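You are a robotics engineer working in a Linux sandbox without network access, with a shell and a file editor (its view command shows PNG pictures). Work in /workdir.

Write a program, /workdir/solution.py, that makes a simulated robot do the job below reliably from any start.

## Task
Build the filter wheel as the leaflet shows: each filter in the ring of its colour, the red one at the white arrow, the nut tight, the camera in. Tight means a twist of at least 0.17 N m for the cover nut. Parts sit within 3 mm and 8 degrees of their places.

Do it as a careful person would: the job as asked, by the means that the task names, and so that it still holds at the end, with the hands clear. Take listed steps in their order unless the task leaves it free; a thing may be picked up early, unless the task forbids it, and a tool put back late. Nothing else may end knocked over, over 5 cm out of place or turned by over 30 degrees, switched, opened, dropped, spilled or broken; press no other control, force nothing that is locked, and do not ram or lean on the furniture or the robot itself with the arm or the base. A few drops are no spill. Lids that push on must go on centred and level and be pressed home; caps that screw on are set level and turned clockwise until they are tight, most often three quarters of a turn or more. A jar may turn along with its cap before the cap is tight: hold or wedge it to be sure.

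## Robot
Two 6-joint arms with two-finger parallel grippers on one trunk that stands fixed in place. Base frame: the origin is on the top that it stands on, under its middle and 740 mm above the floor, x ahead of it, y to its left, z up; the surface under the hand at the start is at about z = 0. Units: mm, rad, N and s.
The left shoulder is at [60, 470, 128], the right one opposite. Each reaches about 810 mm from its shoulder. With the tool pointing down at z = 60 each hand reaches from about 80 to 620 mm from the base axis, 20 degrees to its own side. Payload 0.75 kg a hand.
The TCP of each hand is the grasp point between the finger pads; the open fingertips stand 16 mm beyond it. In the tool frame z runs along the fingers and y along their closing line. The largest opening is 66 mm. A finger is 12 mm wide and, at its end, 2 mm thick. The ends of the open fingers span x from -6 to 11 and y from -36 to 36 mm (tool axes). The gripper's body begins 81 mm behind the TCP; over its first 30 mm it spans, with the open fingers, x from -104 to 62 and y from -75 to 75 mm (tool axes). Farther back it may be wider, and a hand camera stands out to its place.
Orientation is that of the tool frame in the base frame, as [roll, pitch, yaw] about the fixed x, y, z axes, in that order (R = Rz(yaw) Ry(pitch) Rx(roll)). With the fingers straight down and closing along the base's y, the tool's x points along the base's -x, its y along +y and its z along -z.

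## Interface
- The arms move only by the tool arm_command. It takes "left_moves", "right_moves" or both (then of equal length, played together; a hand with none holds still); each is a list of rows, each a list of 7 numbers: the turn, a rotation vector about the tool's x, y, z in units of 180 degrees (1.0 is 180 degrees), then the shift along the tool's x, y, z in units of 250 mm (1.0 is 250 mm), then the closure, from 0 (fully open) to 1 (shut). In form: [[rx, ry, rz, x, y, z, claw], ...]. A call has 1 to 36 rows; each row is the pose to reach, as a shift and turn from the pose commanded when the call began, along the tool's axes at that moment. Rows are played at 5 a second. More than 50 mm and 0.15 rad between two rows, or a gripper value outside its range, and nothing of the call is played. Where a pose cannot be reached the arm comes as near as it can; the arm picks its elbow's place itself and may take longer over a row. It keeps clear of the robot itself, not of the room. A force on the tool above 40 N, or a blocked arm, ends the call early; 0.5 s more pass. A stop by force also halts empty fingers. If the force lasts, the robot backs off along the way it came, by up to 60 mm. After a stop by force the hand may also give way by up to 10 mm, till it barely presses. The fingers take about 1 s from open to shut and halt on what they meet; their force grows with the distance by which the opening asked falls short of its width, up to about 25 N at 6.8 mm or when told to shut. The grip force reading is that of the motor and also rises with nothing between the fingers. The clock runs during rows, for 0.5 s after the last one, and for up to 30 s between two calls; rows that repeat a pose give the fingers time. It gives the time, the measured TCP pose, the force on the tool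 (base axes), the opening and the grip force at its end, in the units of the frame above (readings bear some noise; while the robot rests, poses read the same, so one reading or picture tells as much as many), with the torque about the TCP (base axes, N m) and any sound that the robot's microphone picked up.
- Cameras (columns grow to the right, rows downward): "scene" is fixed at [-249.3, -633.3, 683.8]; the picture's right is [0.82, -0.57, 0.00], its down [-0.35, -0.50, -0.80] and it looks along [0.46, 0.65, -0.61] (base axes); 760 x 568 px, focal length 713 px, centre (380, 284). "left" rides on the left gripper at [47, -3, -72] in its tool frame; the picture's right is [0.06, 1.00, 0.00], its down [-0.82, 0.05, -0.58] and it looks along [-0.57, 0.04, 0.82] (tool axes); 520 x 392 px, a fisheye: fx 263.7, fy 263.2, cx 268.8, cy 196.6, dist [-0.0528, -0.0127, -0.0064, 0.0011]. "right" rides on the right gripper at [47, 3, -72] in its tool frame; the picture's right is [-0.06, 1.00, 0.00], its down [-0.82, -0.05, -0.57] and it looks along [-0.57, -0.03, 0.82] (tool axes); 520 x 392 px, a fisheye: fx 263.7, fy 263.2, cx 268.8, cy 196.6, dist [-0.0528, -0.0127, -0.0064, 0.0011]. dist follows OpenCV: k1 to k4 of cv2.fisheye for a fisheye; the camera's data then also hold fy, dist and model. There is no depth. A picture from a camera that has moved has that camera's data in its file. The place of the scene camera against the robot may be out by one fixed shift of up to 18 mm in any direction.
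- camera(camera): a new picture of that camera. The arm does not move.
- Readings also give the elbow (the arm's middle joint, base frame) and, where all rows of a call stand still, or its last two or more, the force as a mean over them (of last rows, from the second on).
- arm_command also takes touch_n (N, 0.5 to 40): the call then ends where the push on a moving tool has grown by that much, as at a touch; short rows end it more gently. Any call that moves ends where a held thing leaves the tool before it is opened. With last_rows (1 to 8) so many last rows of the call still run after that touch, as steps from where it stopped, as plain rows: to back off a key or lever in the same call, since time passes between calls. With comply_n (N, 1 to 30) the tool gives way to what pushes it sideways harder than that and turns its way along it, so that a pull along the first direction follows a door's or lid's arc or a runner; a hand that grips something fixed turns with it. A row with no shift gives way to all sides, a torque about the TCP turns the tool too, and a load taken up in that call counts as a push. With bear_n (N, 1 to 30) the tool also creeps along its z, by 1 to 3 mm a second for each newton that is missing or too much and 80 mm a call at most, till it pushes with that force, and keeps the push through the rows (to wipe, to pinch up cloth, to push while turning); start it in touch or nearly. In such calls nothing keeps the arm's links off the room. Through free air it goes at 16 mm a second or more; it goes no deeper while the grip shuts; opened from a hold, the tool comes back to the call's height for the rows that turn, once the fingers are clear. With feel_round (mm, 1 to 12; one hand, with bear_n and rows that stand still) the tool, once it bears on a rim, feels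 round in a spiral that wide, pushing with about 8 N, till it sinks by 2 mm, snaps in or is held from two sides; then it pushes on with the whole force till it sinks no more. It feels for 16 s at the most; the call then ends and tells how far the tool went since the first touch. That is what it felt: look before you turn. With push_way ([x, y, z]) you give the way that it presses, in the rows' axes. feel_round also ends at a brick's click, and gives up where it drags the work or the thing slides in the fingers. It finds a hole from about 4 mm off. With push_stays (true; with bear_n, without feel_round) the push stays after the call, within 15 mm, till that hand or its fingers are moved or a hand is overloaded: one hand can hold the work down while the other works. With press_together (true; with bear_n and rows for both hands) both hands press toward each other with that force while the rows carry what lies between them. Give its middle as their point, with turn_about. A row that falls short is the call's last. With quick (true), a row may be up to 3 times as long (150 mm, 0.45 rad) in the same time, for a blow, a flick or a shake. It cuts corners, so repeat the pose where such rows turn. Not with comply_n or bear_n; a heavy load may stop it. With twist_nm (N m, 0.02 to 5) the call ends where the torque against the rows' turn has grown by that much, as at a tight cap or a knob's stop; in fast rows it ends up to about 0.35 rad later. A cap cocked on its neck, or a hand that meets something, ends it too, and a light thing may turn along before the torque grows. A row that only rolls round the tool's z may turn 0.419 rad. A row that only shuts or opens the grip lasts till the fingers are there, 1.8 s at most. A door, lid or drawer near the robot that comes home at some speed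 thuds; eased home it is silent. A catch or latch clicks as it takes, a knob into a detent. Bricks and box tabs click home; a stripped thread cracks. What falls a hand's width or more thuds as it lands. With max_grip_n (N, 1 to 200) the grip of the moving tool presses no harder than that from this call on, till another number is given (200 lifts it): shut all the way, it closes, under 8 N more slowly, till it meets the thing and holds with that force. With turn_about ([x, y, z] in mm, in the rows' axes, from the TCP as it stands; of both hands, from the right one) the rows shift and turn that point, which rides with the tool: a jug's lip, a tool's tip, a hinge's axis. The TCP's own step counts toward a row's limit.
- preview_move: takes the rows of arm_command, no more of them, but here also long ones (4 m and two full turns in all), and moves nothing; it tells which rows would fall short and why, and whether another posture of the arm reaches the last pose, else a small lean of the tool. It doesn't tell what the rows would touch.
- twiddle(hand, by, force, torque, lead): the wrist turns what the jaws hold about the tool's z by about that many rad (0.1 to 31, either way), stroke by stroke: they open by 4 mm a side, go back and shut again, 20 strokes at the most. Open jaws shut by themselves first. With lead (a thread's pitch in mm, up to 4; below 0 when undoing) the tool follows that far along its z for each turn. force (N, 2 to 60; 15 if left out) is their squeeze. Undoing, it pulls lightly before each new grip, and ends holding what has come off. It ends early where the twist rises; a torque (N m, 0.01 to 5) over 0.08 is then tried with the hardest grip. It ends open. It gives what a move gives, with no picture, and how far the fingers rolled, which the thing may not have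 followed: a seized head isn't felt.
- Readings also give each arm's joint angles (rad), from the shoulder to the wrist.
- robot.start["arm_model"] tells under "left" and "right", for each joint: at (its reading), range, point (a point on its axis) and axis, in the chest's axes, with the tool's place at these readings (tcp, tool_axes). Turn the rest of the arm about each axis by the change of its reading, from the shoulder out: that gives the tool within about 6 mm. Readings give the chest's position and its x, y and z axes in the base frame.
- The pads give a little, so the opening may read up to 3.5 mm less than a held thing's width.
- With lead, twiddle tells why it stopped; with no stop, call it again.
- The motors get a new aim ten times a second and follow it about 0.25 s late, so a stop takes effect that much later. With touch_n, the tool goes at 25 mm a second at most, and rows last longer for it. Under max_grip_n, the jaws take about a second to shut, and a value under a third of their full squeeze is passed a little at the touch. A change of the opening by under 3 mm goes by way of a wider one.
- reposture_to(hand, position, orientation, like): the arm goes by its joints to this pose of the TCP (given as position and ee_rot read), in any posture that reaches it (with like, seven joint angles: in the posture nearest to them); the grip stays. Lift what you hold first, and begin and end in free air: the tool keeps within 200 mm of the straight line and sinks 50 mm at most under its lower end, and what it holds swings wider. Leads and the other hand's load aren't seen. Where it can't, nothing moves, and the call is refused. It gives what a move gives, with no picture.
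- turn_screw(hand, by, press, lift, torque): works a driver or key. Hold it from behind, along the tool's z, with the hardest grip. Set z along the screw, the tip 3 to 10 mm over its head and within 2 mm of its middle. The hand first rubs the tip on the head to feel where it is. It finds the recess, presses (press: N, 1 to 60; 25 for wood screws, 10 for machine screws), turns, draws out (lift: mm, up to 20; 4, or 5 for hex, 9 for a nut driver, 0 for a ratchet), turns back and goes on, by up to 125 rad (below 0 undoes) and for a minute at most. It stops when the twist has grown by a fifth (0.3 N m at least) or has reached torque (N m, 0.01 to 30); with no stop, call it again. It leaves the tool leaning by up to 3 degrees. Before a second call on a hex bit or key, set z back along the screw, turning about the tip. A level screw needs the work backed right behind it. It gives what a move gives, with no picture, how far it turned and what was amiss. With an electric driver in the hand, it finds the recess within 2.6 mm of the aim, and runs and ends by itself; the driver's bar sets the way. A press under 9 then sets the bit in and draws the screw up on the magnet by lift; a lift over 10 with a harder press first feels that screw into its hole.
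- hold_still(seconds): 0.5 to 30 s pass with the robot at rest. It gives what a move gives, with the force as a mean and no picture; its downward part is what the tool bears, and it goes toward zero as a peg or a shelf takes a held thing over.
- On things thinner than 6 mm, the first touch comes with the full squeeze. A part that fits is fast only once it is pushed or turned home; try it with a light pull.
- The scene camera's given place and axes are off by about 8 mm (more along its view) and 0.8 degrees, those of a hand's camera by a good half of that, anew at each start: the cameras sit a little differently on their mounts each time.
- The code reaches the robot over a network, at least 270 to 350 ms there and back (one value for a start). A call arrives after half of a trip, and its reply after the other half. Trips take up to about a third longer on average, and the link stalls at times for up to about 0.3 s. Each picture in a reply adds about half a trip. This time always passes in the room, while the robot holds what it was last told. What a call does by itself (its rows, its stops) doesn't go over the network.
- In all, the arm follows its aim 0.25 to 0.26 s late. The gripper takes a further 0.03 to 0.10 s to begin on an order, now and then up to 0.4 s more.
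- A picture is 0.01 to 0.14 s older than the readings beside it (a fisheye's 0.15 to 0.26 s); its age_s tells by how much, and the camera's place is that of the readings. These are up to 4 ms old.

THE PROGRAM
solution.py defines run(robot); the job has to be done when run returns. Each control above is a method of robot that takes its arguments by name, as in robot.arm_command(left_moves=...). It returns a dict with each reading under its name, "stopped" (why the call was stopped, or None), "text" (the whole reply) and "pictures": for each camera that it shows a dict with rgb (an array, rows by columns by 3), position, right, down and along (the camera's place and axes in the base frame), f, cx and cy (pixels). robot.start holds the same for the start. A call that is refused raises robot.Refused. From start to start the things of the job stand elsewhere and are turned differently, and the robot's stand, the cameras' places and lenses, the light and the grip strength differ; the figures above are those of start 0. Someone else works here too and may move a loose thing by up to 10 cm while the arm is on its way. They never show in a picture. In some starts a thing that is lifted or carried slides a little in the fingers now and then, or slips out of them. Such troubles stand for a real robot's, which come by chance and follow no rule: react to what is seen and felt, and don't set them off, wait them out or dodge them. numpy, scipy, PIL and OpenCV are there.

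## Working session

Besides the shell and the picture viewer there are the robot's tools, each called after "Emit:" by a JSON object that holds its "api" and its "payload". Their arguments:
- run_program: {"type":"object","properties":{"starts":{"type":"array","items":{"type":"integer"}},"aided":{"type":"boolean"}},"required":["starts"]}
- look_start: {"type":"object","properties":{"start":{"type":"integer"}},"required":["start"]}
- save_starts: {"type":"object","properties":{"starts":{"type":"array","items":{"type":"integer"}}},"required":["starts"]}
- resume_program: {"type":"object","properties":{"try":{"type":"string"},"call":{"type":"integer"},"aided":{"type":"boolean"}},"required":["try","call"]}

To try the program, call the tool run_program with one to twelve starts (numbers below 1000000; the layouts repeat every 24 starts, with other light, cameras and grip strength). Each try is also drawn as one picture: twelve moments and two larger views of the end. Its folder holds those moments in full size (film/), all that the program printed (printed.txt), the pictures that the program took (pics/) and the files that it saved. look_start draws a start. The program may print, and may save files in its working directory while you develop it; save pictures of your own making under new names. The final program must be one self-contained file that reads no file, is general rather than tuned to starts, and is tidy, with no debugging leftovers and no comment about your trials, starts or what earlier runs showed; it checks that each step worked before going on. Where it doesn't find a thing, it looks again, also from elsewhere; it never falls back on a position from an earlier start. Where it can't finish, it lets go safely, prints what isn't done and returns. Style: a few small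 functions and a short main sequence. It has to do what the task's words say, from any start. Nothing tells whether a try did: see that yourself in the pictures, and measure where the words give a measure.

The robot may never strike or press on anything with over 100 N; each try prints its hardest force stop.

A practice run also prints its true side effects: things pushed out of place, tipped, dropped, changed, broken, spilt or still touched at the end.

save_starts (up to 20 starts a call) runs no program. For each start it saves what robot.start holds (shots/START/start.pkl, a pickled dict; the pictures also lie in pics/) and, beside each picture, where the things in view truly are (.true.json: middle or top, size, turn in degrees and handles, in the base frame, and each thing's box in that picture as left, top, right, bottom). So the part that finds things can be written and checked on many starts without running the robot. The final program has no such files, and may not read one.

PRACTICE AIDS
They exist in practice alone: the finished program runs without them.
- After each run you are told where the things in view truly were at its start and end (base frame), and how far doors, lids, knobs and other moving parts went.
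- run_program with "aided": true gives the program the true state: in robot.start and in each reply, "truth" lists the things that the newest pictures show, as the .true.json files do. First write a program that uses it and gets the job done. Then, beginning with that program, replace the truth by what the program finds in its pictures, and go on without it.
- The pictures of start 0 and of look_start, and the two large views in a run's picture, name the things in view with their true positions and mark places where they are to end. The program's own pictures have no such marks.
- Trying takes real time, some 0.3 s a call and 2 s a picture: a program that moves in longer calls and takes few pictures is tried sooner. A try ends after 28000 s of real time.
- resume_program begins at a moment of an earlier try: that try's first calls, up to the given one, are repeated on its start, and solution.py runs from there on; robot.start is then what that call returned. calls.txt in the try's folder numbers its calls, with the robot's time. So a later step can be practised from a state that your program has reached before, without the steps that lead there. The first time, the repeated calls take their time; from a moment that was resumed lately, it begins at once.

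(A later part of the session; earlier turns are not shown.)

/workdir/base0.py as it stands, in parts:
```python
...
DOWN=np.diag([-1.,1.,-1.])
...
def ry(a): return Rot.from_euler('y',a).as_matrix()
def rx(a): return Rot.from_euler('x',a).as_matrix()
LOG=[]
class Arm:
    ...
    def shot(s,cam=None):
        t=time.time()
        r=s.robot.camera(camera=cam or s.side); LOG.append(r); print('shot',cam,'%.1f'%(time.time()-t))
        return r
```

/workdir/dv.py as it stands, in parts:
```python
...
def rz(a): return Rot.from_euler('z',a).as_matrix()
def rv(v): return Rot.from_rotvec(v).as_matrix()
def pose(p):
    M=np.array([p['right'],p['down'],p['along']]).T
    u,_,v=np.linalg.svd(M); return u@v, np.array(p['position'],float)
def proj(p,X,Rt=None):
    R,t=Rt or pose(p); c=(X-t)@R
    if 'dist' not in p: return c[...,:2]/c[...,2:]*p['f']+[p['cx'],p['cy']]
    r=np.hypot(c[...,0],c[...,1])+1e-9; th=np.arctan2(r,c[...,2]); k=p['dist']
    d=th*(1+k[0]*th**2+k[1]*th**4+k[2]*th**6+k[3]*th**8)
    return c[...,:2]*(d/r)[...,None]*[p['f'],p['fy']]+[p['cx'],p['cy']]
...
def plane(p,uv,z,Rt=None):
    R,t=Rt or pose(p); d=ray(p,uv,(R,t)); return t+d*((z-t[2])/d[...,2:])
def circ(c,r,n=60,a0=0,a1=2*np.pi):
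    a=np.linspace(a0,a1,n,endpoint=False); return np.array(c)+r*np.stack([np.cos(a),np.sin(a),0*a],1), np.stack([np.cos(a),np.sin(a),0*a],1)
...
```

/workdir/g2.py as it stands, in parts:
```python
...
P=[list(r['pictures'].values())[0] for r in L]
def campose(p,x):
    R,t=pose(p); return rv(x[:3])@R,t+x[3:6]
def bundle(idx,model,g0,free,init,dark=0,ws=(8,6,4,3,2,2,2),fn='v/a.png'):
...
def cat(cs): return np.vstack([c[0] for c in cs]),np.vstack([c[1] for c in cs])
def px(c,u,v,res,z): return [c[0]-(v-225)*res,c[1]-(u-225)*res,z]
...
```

View /workdir/v/a.png

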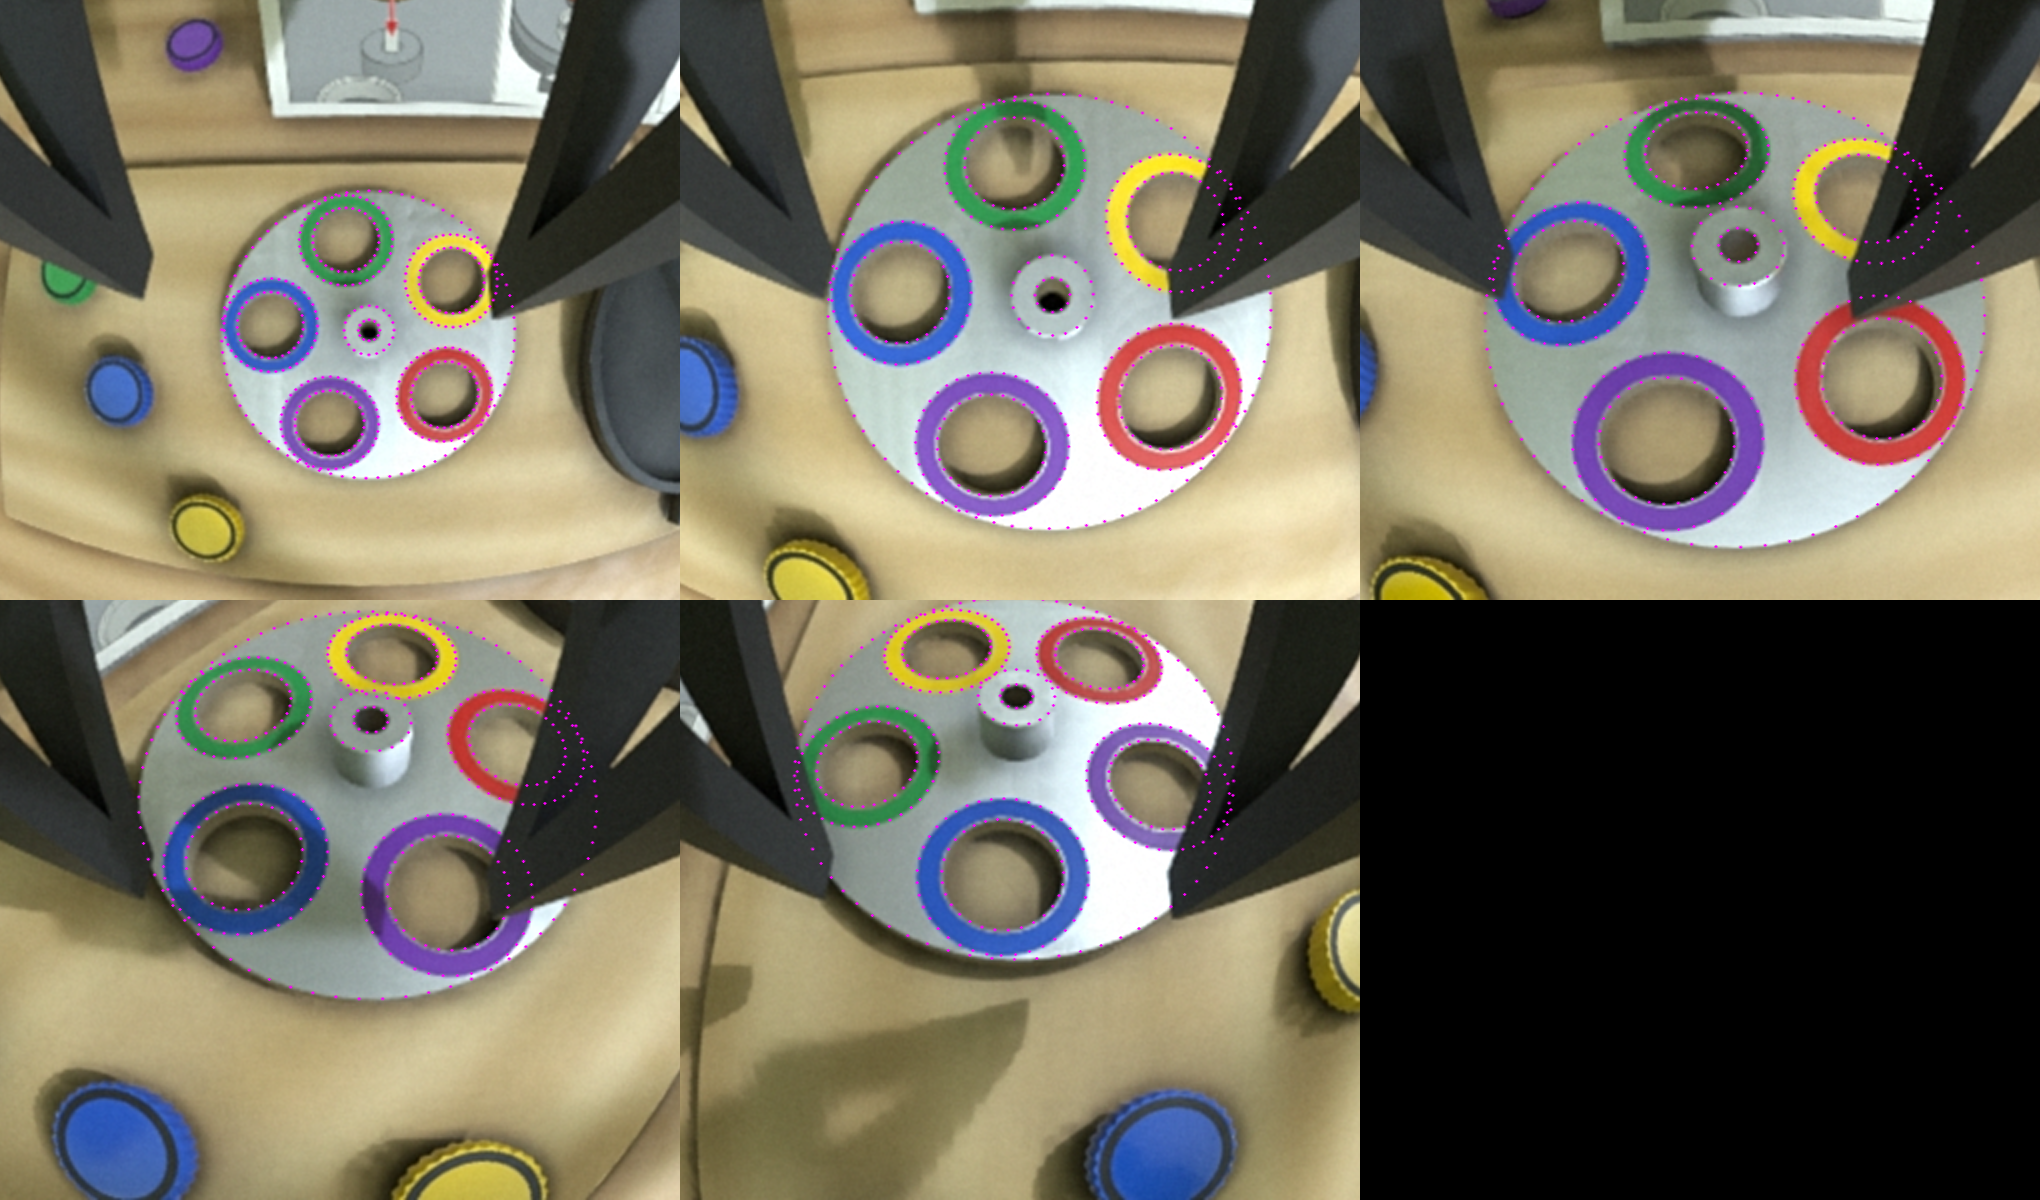

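```bash
cd /workdir; cat > g3.py <<'E'
from g2 import *
def line(a,b,n=6):
    a,b=np.array(a,float),np.array(b,float); s=np.linspace(0.15,0.85,n)[:,None]; t=(b-a)/np.linalg.norm(b-a)
    return a+s*(b-a),np.tile(np.r_[0,0,0,t],(n,1))
def c6(c,r,n=60,a0=0,a1=2*np.pi):
    M,N=circ(c,r,n,a0,a1); return M,np.c_[N,np.cross(N,[0,0,1.])]
def sil(c,r,z0,z1,cam,n=6):
    d=cam[:2]-c[:2]; a=np.arctan2(d[1],d[0]); b=np.arccos(min(.99,r/max(np.linalg.norm(d),1e-6)))
    return cat([line(c+[r*np.cos(a+s*b),r*np.sin(a+s*b),z0],c+[r*np.cos(a+s*b),r*np.sin(a+s*b),z1],n) for s in(1,-1)])
def near(c,r,cam,n,sg=1):
    d=cam[:2]-c[:2]; a=np.arctan2(d[1],d[0]); b=np.arccos(min(.999,r/max(np.linalg.norm(d),1e-6)))
    return c6(c,r,n,a-b,a+b) if sg>0 else c6(c,r,n,a+b,a-b+2*np.pi)
if __name__=='__main__':
    H=np.array([264.6,-40,0])
    def hous(g,cam):
        tri=[H+[-g['t0'],0,g['tz']],H+[-g['t1'],g['tw'],g['tz']],H+[-g['t1'],-g['tw'],g['tz']]]
        cs=[c6(H+[0,0,g['z']],72,40,.2,2.9),c6(H+[0,0,g['z']],72,40,3.4,6.1),c6(H+[0,0,g['z']],g['ri'],80),c6(H+[-42,0,g['fz']],g['dr'],40),near(H+[0,0,9],72,cam,20)]
        cs+=[line(tri[k],tri[k-1]) for k in range(3)]
        cs+=[sil(H,g['a1'],20,45,cam),sil(H,g['a2'],54,66,cam),sil(H+[g['px'],0,0],g['pr'],28,45,cam)]
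        return cat(cs)
    idx=[8,9,10,11,12,13]
    x0=np.r_[np.radians([4.5,0,-2.4]),8,5,-2]
    init=[]
    for i in idx:
        pts=np.array([H+[70,0,25],H+[-70,0,25],H+[0,70,25],H+[0,-70,25]]); init.append((plane(P[i],proj(P[i],pts,campose(P[i],x0)),25),pts))
    g,X=bundle(idx,hous,dict(z=23,ri=66,fz=13,dr=15,t0=73,t1=88,tw=8,tz=23,a1=4,a2=3,px=82,pr=2.5),['z','ri','fz','dr','t0','t1','tw','tz','a1','a2','px','pr'],init,ws=(10,8,6,4,3,2,2,2))
    K=np.array([259.5,-218,0])
    def cover(g,cam):
        return cat([c6(K+[0,0,g['z']],72,80,.2,6.1),c6(K+[0,0,g['hz']],g['hr'],30),c6(K+[0,0,g['hz']],g['b'],12),c6(K+[-42,0,g['pz']],g['po'],40),c6(K+[-42,0,g['pz']],g['pi'],40),
            c6(K+[g['ex'],0,g['ez']],g['er'],20,-2.3,2.3),c6(K+[g['ex'],0,g['ez']],g['eb'],10),near(K+[0,0,9],72,cam,20)])
    C=[269,-218,28]
    init=[]
    seen=[(209,247),(212,246),(219,245)]
    pts=np.array([K+[0,0,28],K+[-42,0,28],K+[82,0,28]])
    a=np.array([px(C,212,246,.49,28),px(C,203,330,.49,28),px(C,232,80,.49,28)])
    init=[(a,pts)]*6
    g,X=bundle(range(14,20),cover,dict(z=26,hz=38,hr=13,b=4.2,pz=40,po=19.5,pi=16,ex=82,ez=26,er=9,eb=3.5),['z','hz','hr','b','pz','po','pi','ex','ez','er','eb'],init,ws=(10,8,6,4,3,2,2,2),fn='v/b.png')
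E
python3 g3.py
```

```text
{'z': 25.29, 'ri': 65.78, 'fz': 18.38, 'dr': 14.02, 't0': 73.38, 't1': 88.56, 'tw': 8.6, 'tz': 25.97, 'a1': 3.93, 'a2': 3.18, 'px': 81.68, 'pr': 2.14} med 0.28133158635712296
8 rot [27.3  -6.52  2.05] tool [-25.71  -6.63  -9.34] dcam [-17.33 -68.9  -34.49] dtcp [ -9.76 -32.86 -20.69] q [1.09 0.96 0.   0.26 0.27 2.03 1.2 ]
9 rot [ 3.96 -1.35 -1.67] tool [-4.26 -1.39  0.47] dcam [ 7.16  2.5  -0.41] dtcp [9.22 7.22 0.67] q [1.09 0.87 0.   0.7  0.25 1.72 1.11]
10 rot [ 4.65 -1.4  -1.28] tool [-4.65 -1.39  1.31] dcam [ 8.18  4.22 -2.89] dtcp [10.04  8.84 -1.17] q [ 1.22  0.69  0.    1.02 -0.02  1.45  1.21]
11 rot [ 4.68 -1.65 -1.23] tool [-4.45  2.19  1.27] dcam [ 7.82  2.97 -0.11] dtcp [ 9.3   8.09 -1.34] q [ 1.22  0.6   0.    1.17 -0.02  1.39  0.42]
12 rot [ 5.36 -1.73 -2.18] tool [-1.77  5.34  2.2 ] dcam [ 7.72 -0.22  3.97] dtcp [8.36 6.6  0.14] q [ 1.17  0.59  0.    1.18 -0.02  1.39 -0.4 ]
13 rot [ 3.97 -0.81 -1.85] tool [0.17 3.95 2.05] dcam [ 0.43  4.79 -0.45] dtcp [-1.32  7.75 -5.51] q [ 1.04  0.3   0.    1.82  0.4   0.63 -0.82]
{'z': 29.46, 'hz': 43.26, 'hr': 12.94, 'b': 4.34, 'pz': 41.81, 'po': 19.51, 'pi': 16.26, 'ex': 80.91, 'ez': 29.67, 'er': 9.68, 'eb': 3.32} med 0.2405992091618204
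14 rot [-1.46 -1.98  5.76] tool [ 3.07 -1.99 -5.08] dcam [-5.07 -3.61 -1.28] dtcp [-1.93 -3.06 -0.3 ] q [0.76 0.04 0.   1.78 0.2  1.54 0.73]
15 rot [-1.21 -1.71  6.5 ] tool [ 3.   -1.67 -5.9 ] dcam [-5.05 -4.74 -1.44] dtcp [-2.38 -3.4  -0.58] q [0.76 0.14 0.   1.92 0.21 1.29 0.68]
16 rot [ 1.94 -1.53  4.61] tool [-1.94 -1.53 -4.61] dcam [ -0.3  -12.72  -1.65] dtcp [ 1.64 -6.37 -0.36] q [0.93 0.01 0.   2.12 0.   1.02 0.93]
17 rot [-1.97 -1.89  6.85] tool [ 2.73  0.11 -6.85] dcam [ 3.1  -5.73  0.08] dtcp [ 1.59 -4.02  0.11] q [ 0.89 -0.04  0.    2.18  0.    1.    0.09]
18 rot [-2.3  -1.54  6.88] tool [ 1.53  2.31 -6.88] dcam [ 8.67 -1.71  2.33] dtcp [ 5.17 -4.49  0.54] q [ 0.82 -0.04  0.    2.17 -0.    1.01 -0.75]
19 rot [ 2.09 -7.39 -1.14] tool [ 7.03 -2.06 -2.57] dcam [-17.97   1.3   -3.83] dtcp [-11.45   2.59  -0.25] q [ 0.4  -0.19  0.    2.48  0.69  0.77 -1.66]
```

View /workdir/v/a.png

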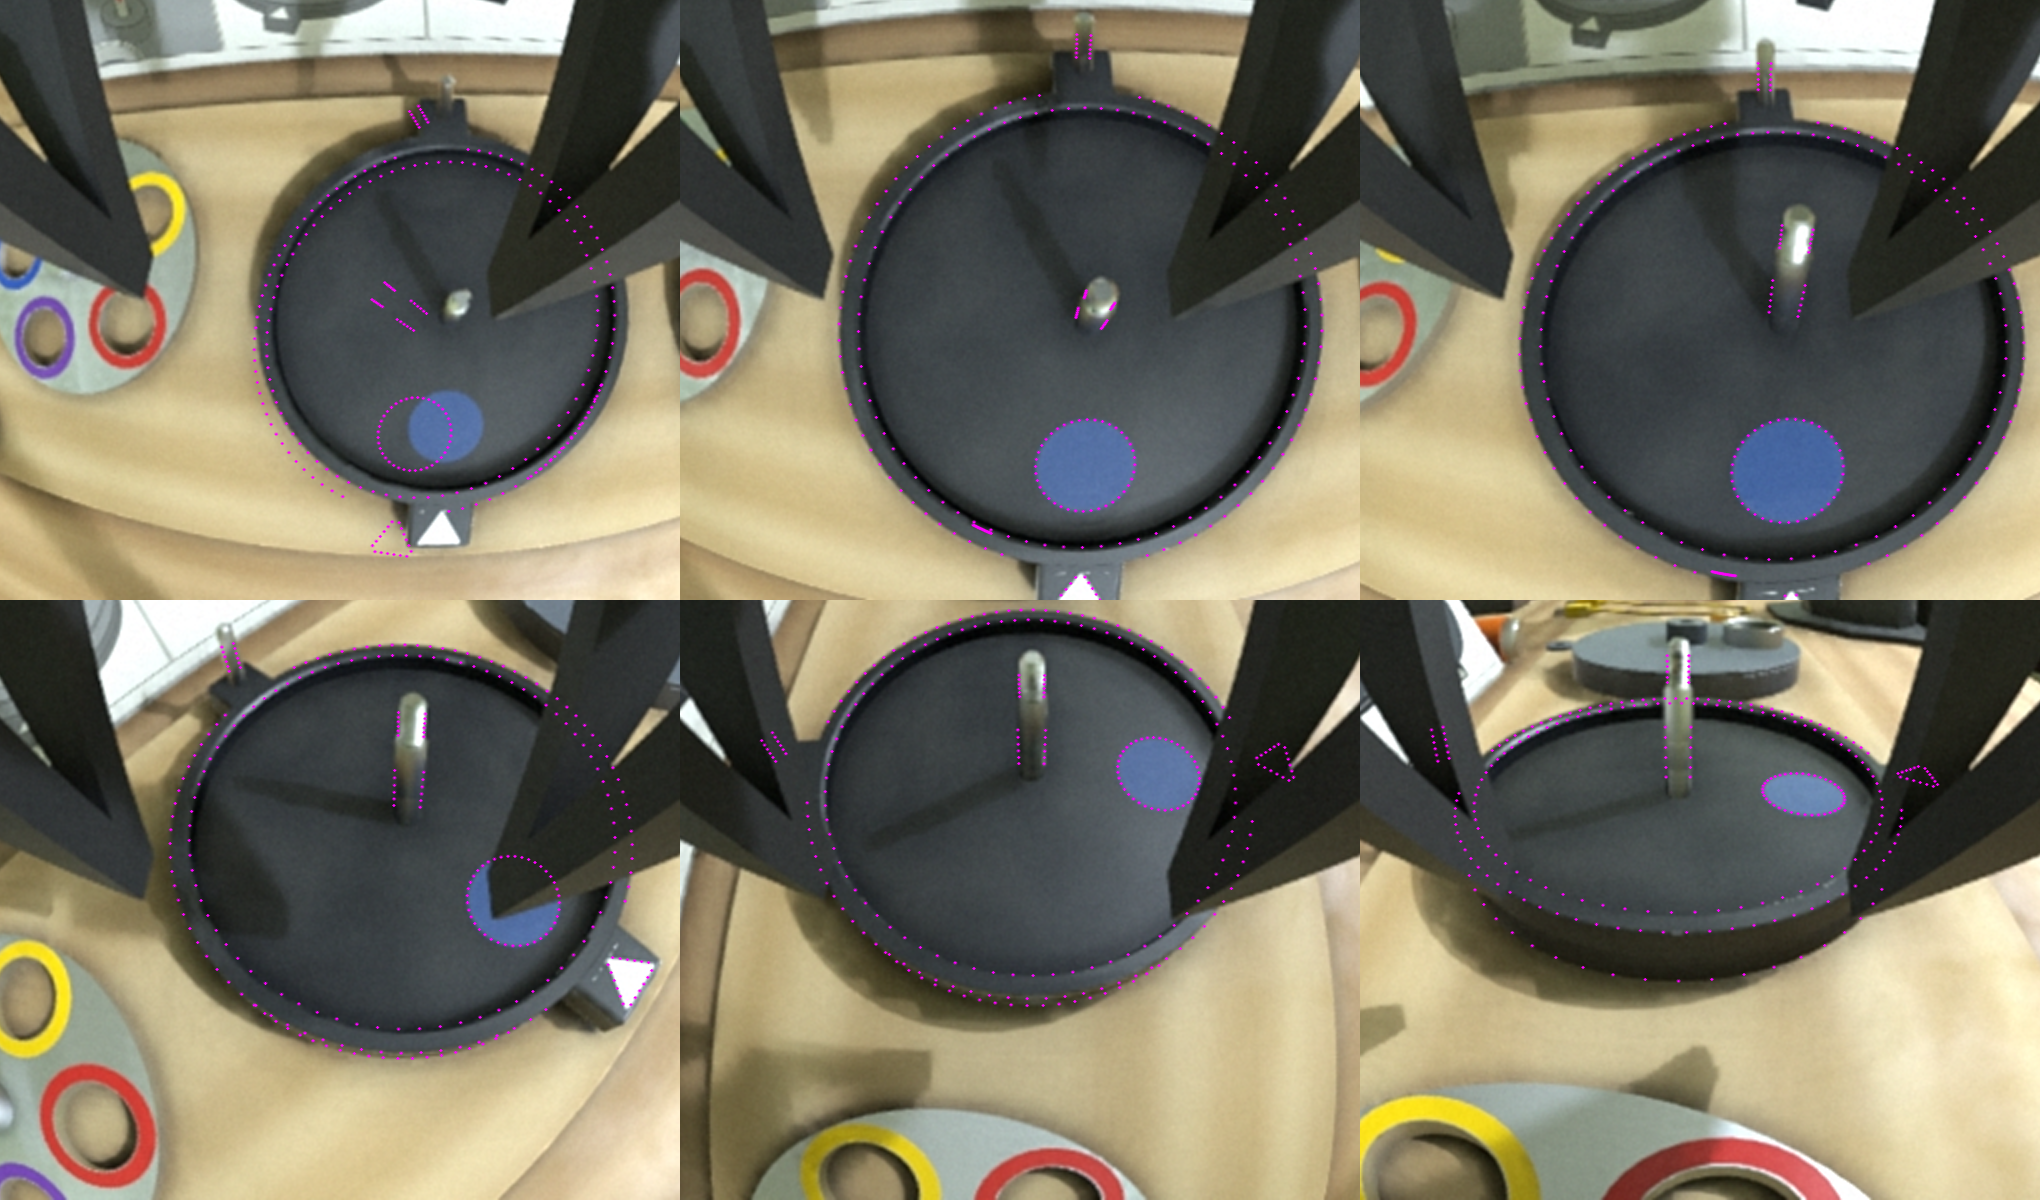

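View /workdir/v/b.png

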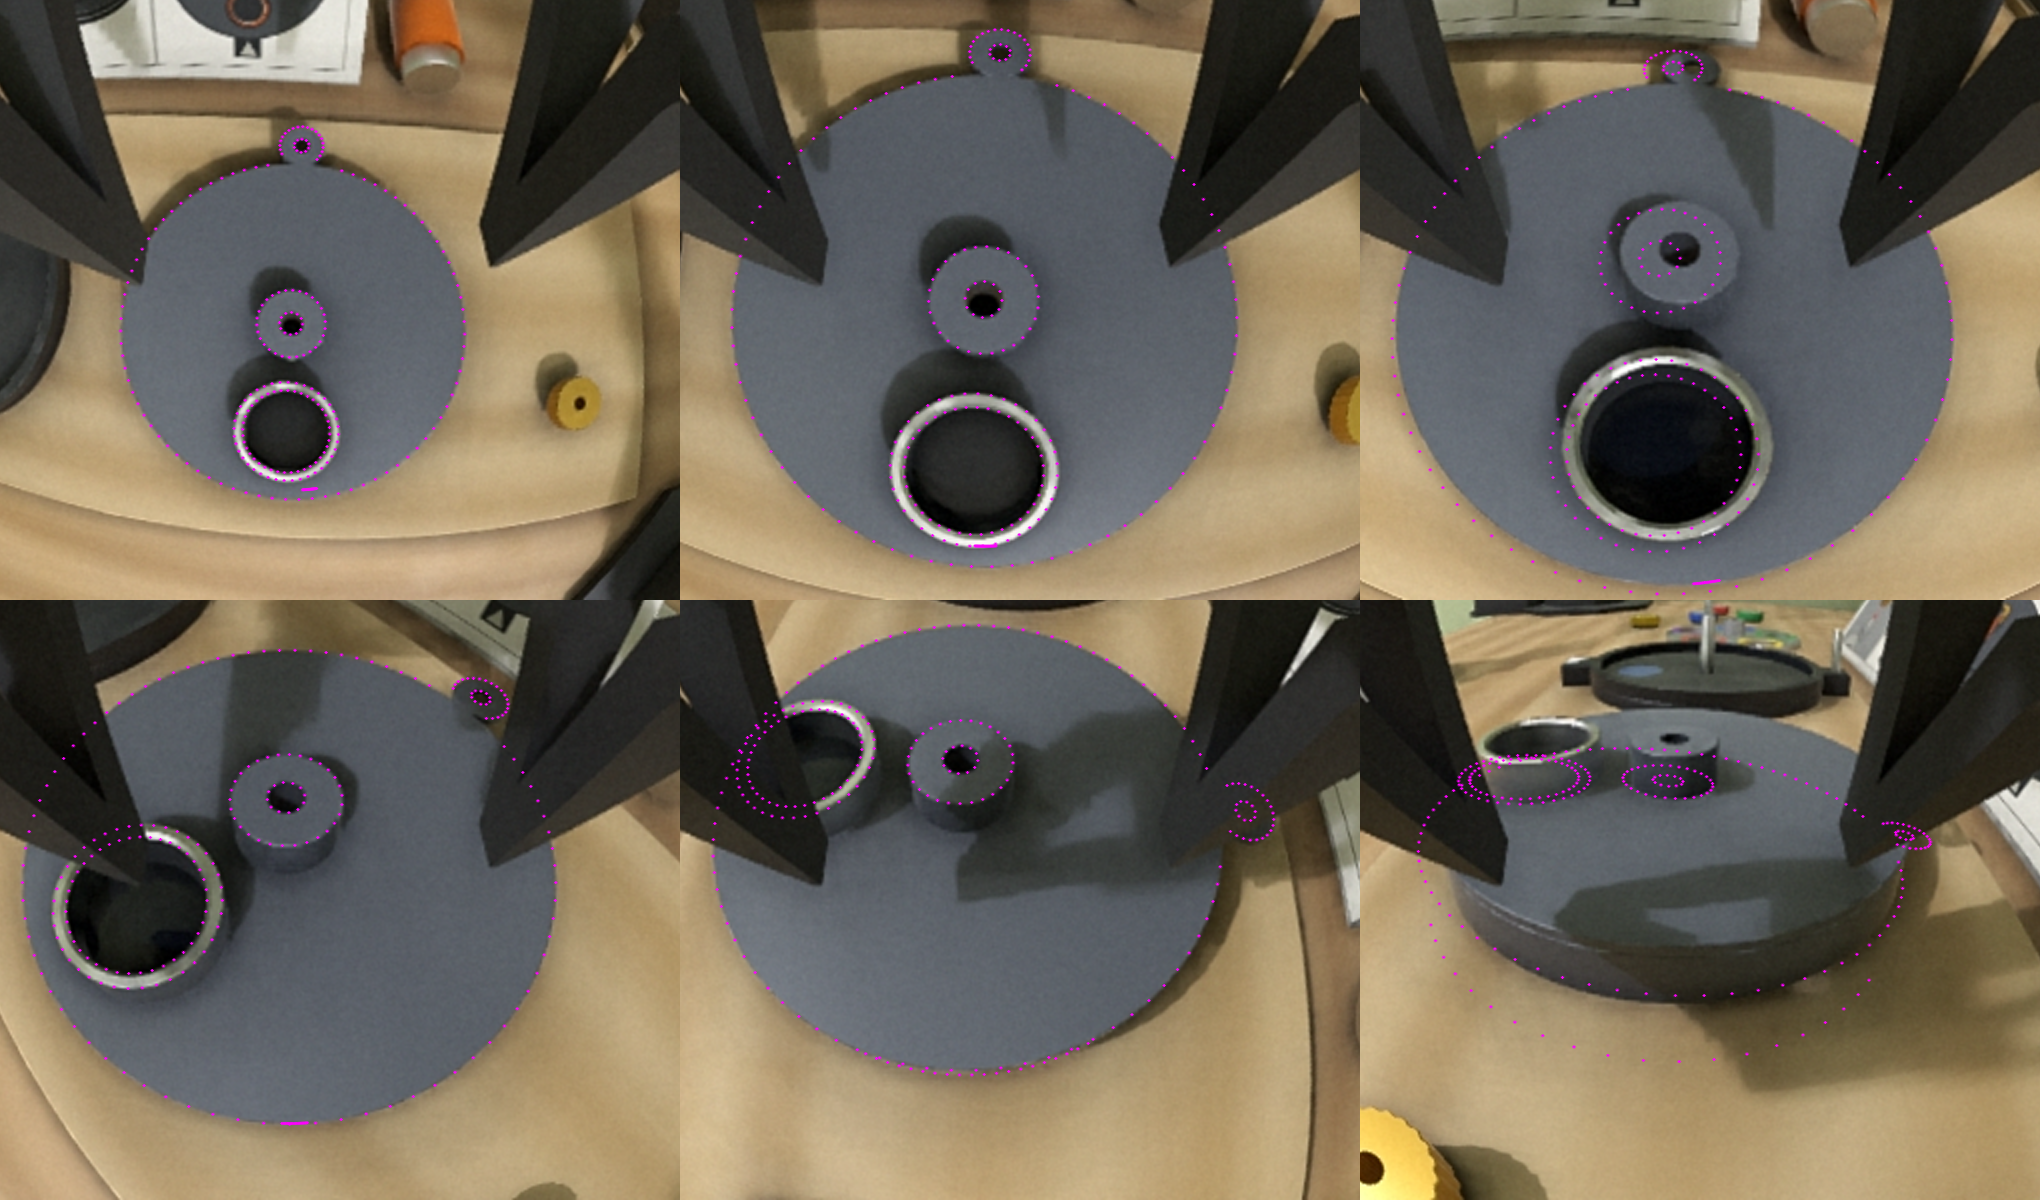

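```bash
cd /workdir; cat >> dv.py <<'E'
import itertools
def boxpose(p,truth,cam,verbose=False):
    items=[]
    for t in truth:
        if 'size' not in t or t.get('tilt',0)!=0: continue
        b=t.get('box'); 
        if isinstance(b,dict): b=b.get(cam)
        if b is None: continue
        C=np.array(list(itertools.product([-.5,.5],repeat=3)))*t['size']@rz(np.radians(t['yaw'])).T+t['centre']
        if 'foot_top_z' in t and t['name'] not in('filter wheel leaflet','filter wheel board'): items.append((C,np.array(b,float),t['name']))
    R,t0=pose(p)
    def res(x):
        Rt=(rv(x[:3])@R,t0+x[3:]); out=[]
        for C,b,_ in items:
            u=proj(p,C,Rt); out+=list(np.r_[u.min(0),u.max(0)]-b)
        return np.r_[out,x[:3]/0.1,x[3:]/10]
    s=least_squares(res,np.zeros(6),loss='soft_l1')
    if verbose:
        for it,r in zip(items,s.fun[:-6].reshape(-1,4)): print('   ',it[2],r)
    return s.x,np.median(abs(s.fun[:-6])),len(items)
E
cat > g4.py <<'E'
from dv import *
L=pickle.load(open('runs/005_start15/log.pkl','rb'))
print(L[0]['truth'][:2])
for i,r in enumerate(L[:-1]):
    cam,p=list(r['pictures'].items())[0]
    x,m,n=boxpose(p,r['truth'],cam,i==0); print(i,np.degrees(x[:3]),x[3:],round(m,2),n)
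E
python3 g4.py
```

```text
[{'name': 'filter disc', 'centre': [285.0, 128.0, 20.0], 'size': [126.0, 125.0, 21.0], 'yaw': -40.0, 'tilt': 0, 'foot_top_z': [9.0, 30.0]}, {'name': 'red filter', 'centre': [269.0, 400.0, 6.0], 'size': [32.0, 32.0, 12.0], 'yaw': -73.0, 'tilt': 0, 'foot_top_z': [0.0, 13.0]}]
0 [0. 0. 0.] [0. 0. 0.] nan 0
1 [0. 0. 0.] [0. 0. 0.] nan 0
2 [0. 0. 0.] [0. 0. 0.] nan 0
3 [0. 0. 0.] [0. 0. 0.] nan 0
4 [0. 0. 0.] [0. 0. 0.] nan 0
5 [0. 0. 0.] [0. 0. 0.] nan 0
6 [0. 0. 0.] [0. 0. 0.] nan 0
7 [0. 0. 0.] [0. 0. 0.] nan 0
8 [0. 0. 0.] [0. 0. 0.] nan 0
9 [0. 0. 0.] [0. 0. 0.] nan 0
10 [0. 0. 0.] [0. 0. 0.] nan 0
11 [0. 0. 0.] [0. 0. 0.] nan 0
12 [0. 0. 0.] [0. 0. 0.] nan 0
13 [0. 0. 0.] [0. 0. 0.] nan 0
14 [0. 0. 0.] [0. 0. 0.] nan 0
15 [0. 0. 0.] [0. 0. 0.] nan 0
16 [0. 0. 0.] [0. 0. 0.] nan 0
17 [0. 0. 0.] [0. 0. 0.] nan 0
18 [0. 0. 0.] [0. 0. 0.] nan 0
19 [0. 0. 0.] [0. 0. 0.] nan 0
20 [0. 0. 0.] [0. 0. 0.] nan 0
21 [0. 0. 0.] [0. 0. 0.] nan 0
22 [0. 0. 0.] [0. 0. 0.] nan 0
23 [0. 0. 0.] [0. 0. 0.] nan 0
24 [0. 0. 0.] [0. 0. 0.] nan 0
25 [0. 0. 0.] [0. 0. 0.] nan 0
numpy/_core/fromnumeric.py:3860: RuntimeWarning: Mean of empty slice.
  return _methods._mean(a, axis=axis, dtype=dtype,
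numpy/_core/_methods.py:144: RuntimeWarning: invalid value encountered in scalar divide
  ret = ret.dtype.type(ret / rcount)
```

```bash
cd /workdir; cat > kin.py <<'E'
class Kin:
    def __init__(s,start,side):
        m=start['arm_model'][side]; k=[0,1,3,4,5,6]
        s.at,s.range=np.array(m['at'])[k],np.array(m['range'])[k]
        s.point=np.array(m['point'])[k]+[0,0,128.]; s.axis=np.array(m['axis'])[k]; s.axis/=np.linalg.norm(s.axis,axis=1)[:,None]
        s.tcp=np.array(m['tcp'])+[0,0,128.]; s.R=Rot.from_matrix(np.array(m['tool_axes']).T).as_matrix()
    def fk(s,q):
        R,t,A,P=np.eye(3),np.zeros(3),[],[]
        for a,p,d in zip(s.axis,s.point,q-s.at):
            A.append(R@a); P.append(R@p+t); r=Rot.from_rotvec(a*d).as_matrix(); t=t+R@(p-r@p); R=R@r
        p=R@s.tcp+t; A=np.array(A)
        return p,R@s.R,np.vstack([np.cross(A,p-np.array(P)).T,A.T])
    def ik(s,p,R,q):
        for _ in range(30):
            p0,R0,J=s.fk(q); e=np.r_[p-p0,Rot.from_matrix(R@R0.T).as_rotvec()]
            d=np.linalg.solve(J,e); q=q+d/max(1,abs(d).max()/0.3)
            if abs(d).max()<1e-6: break
        return q
E
cat > exp3.py <<'E'
def run(robot):
    L,R=Arm(robot,'left'),Arm(robot,'right')
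    T={t['name']:np.array(t['centre']) for t in robot.start['truth']}
    rng=np.random.default_rng(1); M=[]
    def go(A,p,Rm,**k):
        r=A.go(p,Rm,**k); M.append((A.side,A.cp,A.cR,{k:v for k,v in r.items() if k not in('pictures','truth')})); return r
    def tour(A,c,sh,n):
        az=np.arctan2(c[1]-sh[1],c[0]-sh[0])
        for i in range(n):
            while 1:
                a=az+rng.uniform(-2.2,2.2); z=rng.uniform(65,170); back=rng.uniform(-10,z*0.9)
                p=np.r_[c[:2],z]-rz(a)@[back,rng.uniform(-25,25),0]
                Rm=rz(a)@ry(rng.uniform(-0.3,0.3))@rx(rng.uniform(-.15,.15))@DOWN
                w=p-200*Rm[:,2]; d=np.linalg.norm(w-sh)
                if d<580 and p[0]<340 and np.hypot(*(w-sh)[:2])>170 and p[0]>150: break
            go(A,p,Rm,hold=2); r=A.shot(); r['read']=A.r
    go(R,[250,-420,260],DOWN)
    tour(L,T['filter disc'],np.array([60,470,128]),24)
    # fine moves
    p0=np.r_[T['wheel housing'][:2],110]; R0=rz(-1.0)@DOWN
    go(L,p0+[0,100,40],R0); go(L,p0,R0)
    for ax in range(3):
        for d in [2,4,6,8,10,8,6,4,2,0,-2,-4,-6,-8,-4,0]: go(L,p0+np.eye(3)[ax]*d,R0,hold=0)
    go(L,[260,200,200],DOWN);go(L,[250,420,260],DOWN)
    tour(R,T['wheel cover'],np.array([60,-470,128]),24)
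    pickle.dump((robot.start,LOG,M),open('log.pkl','wb'))
E
cat base0.py exp3.py > solution.py
```

```text
(no output)
```

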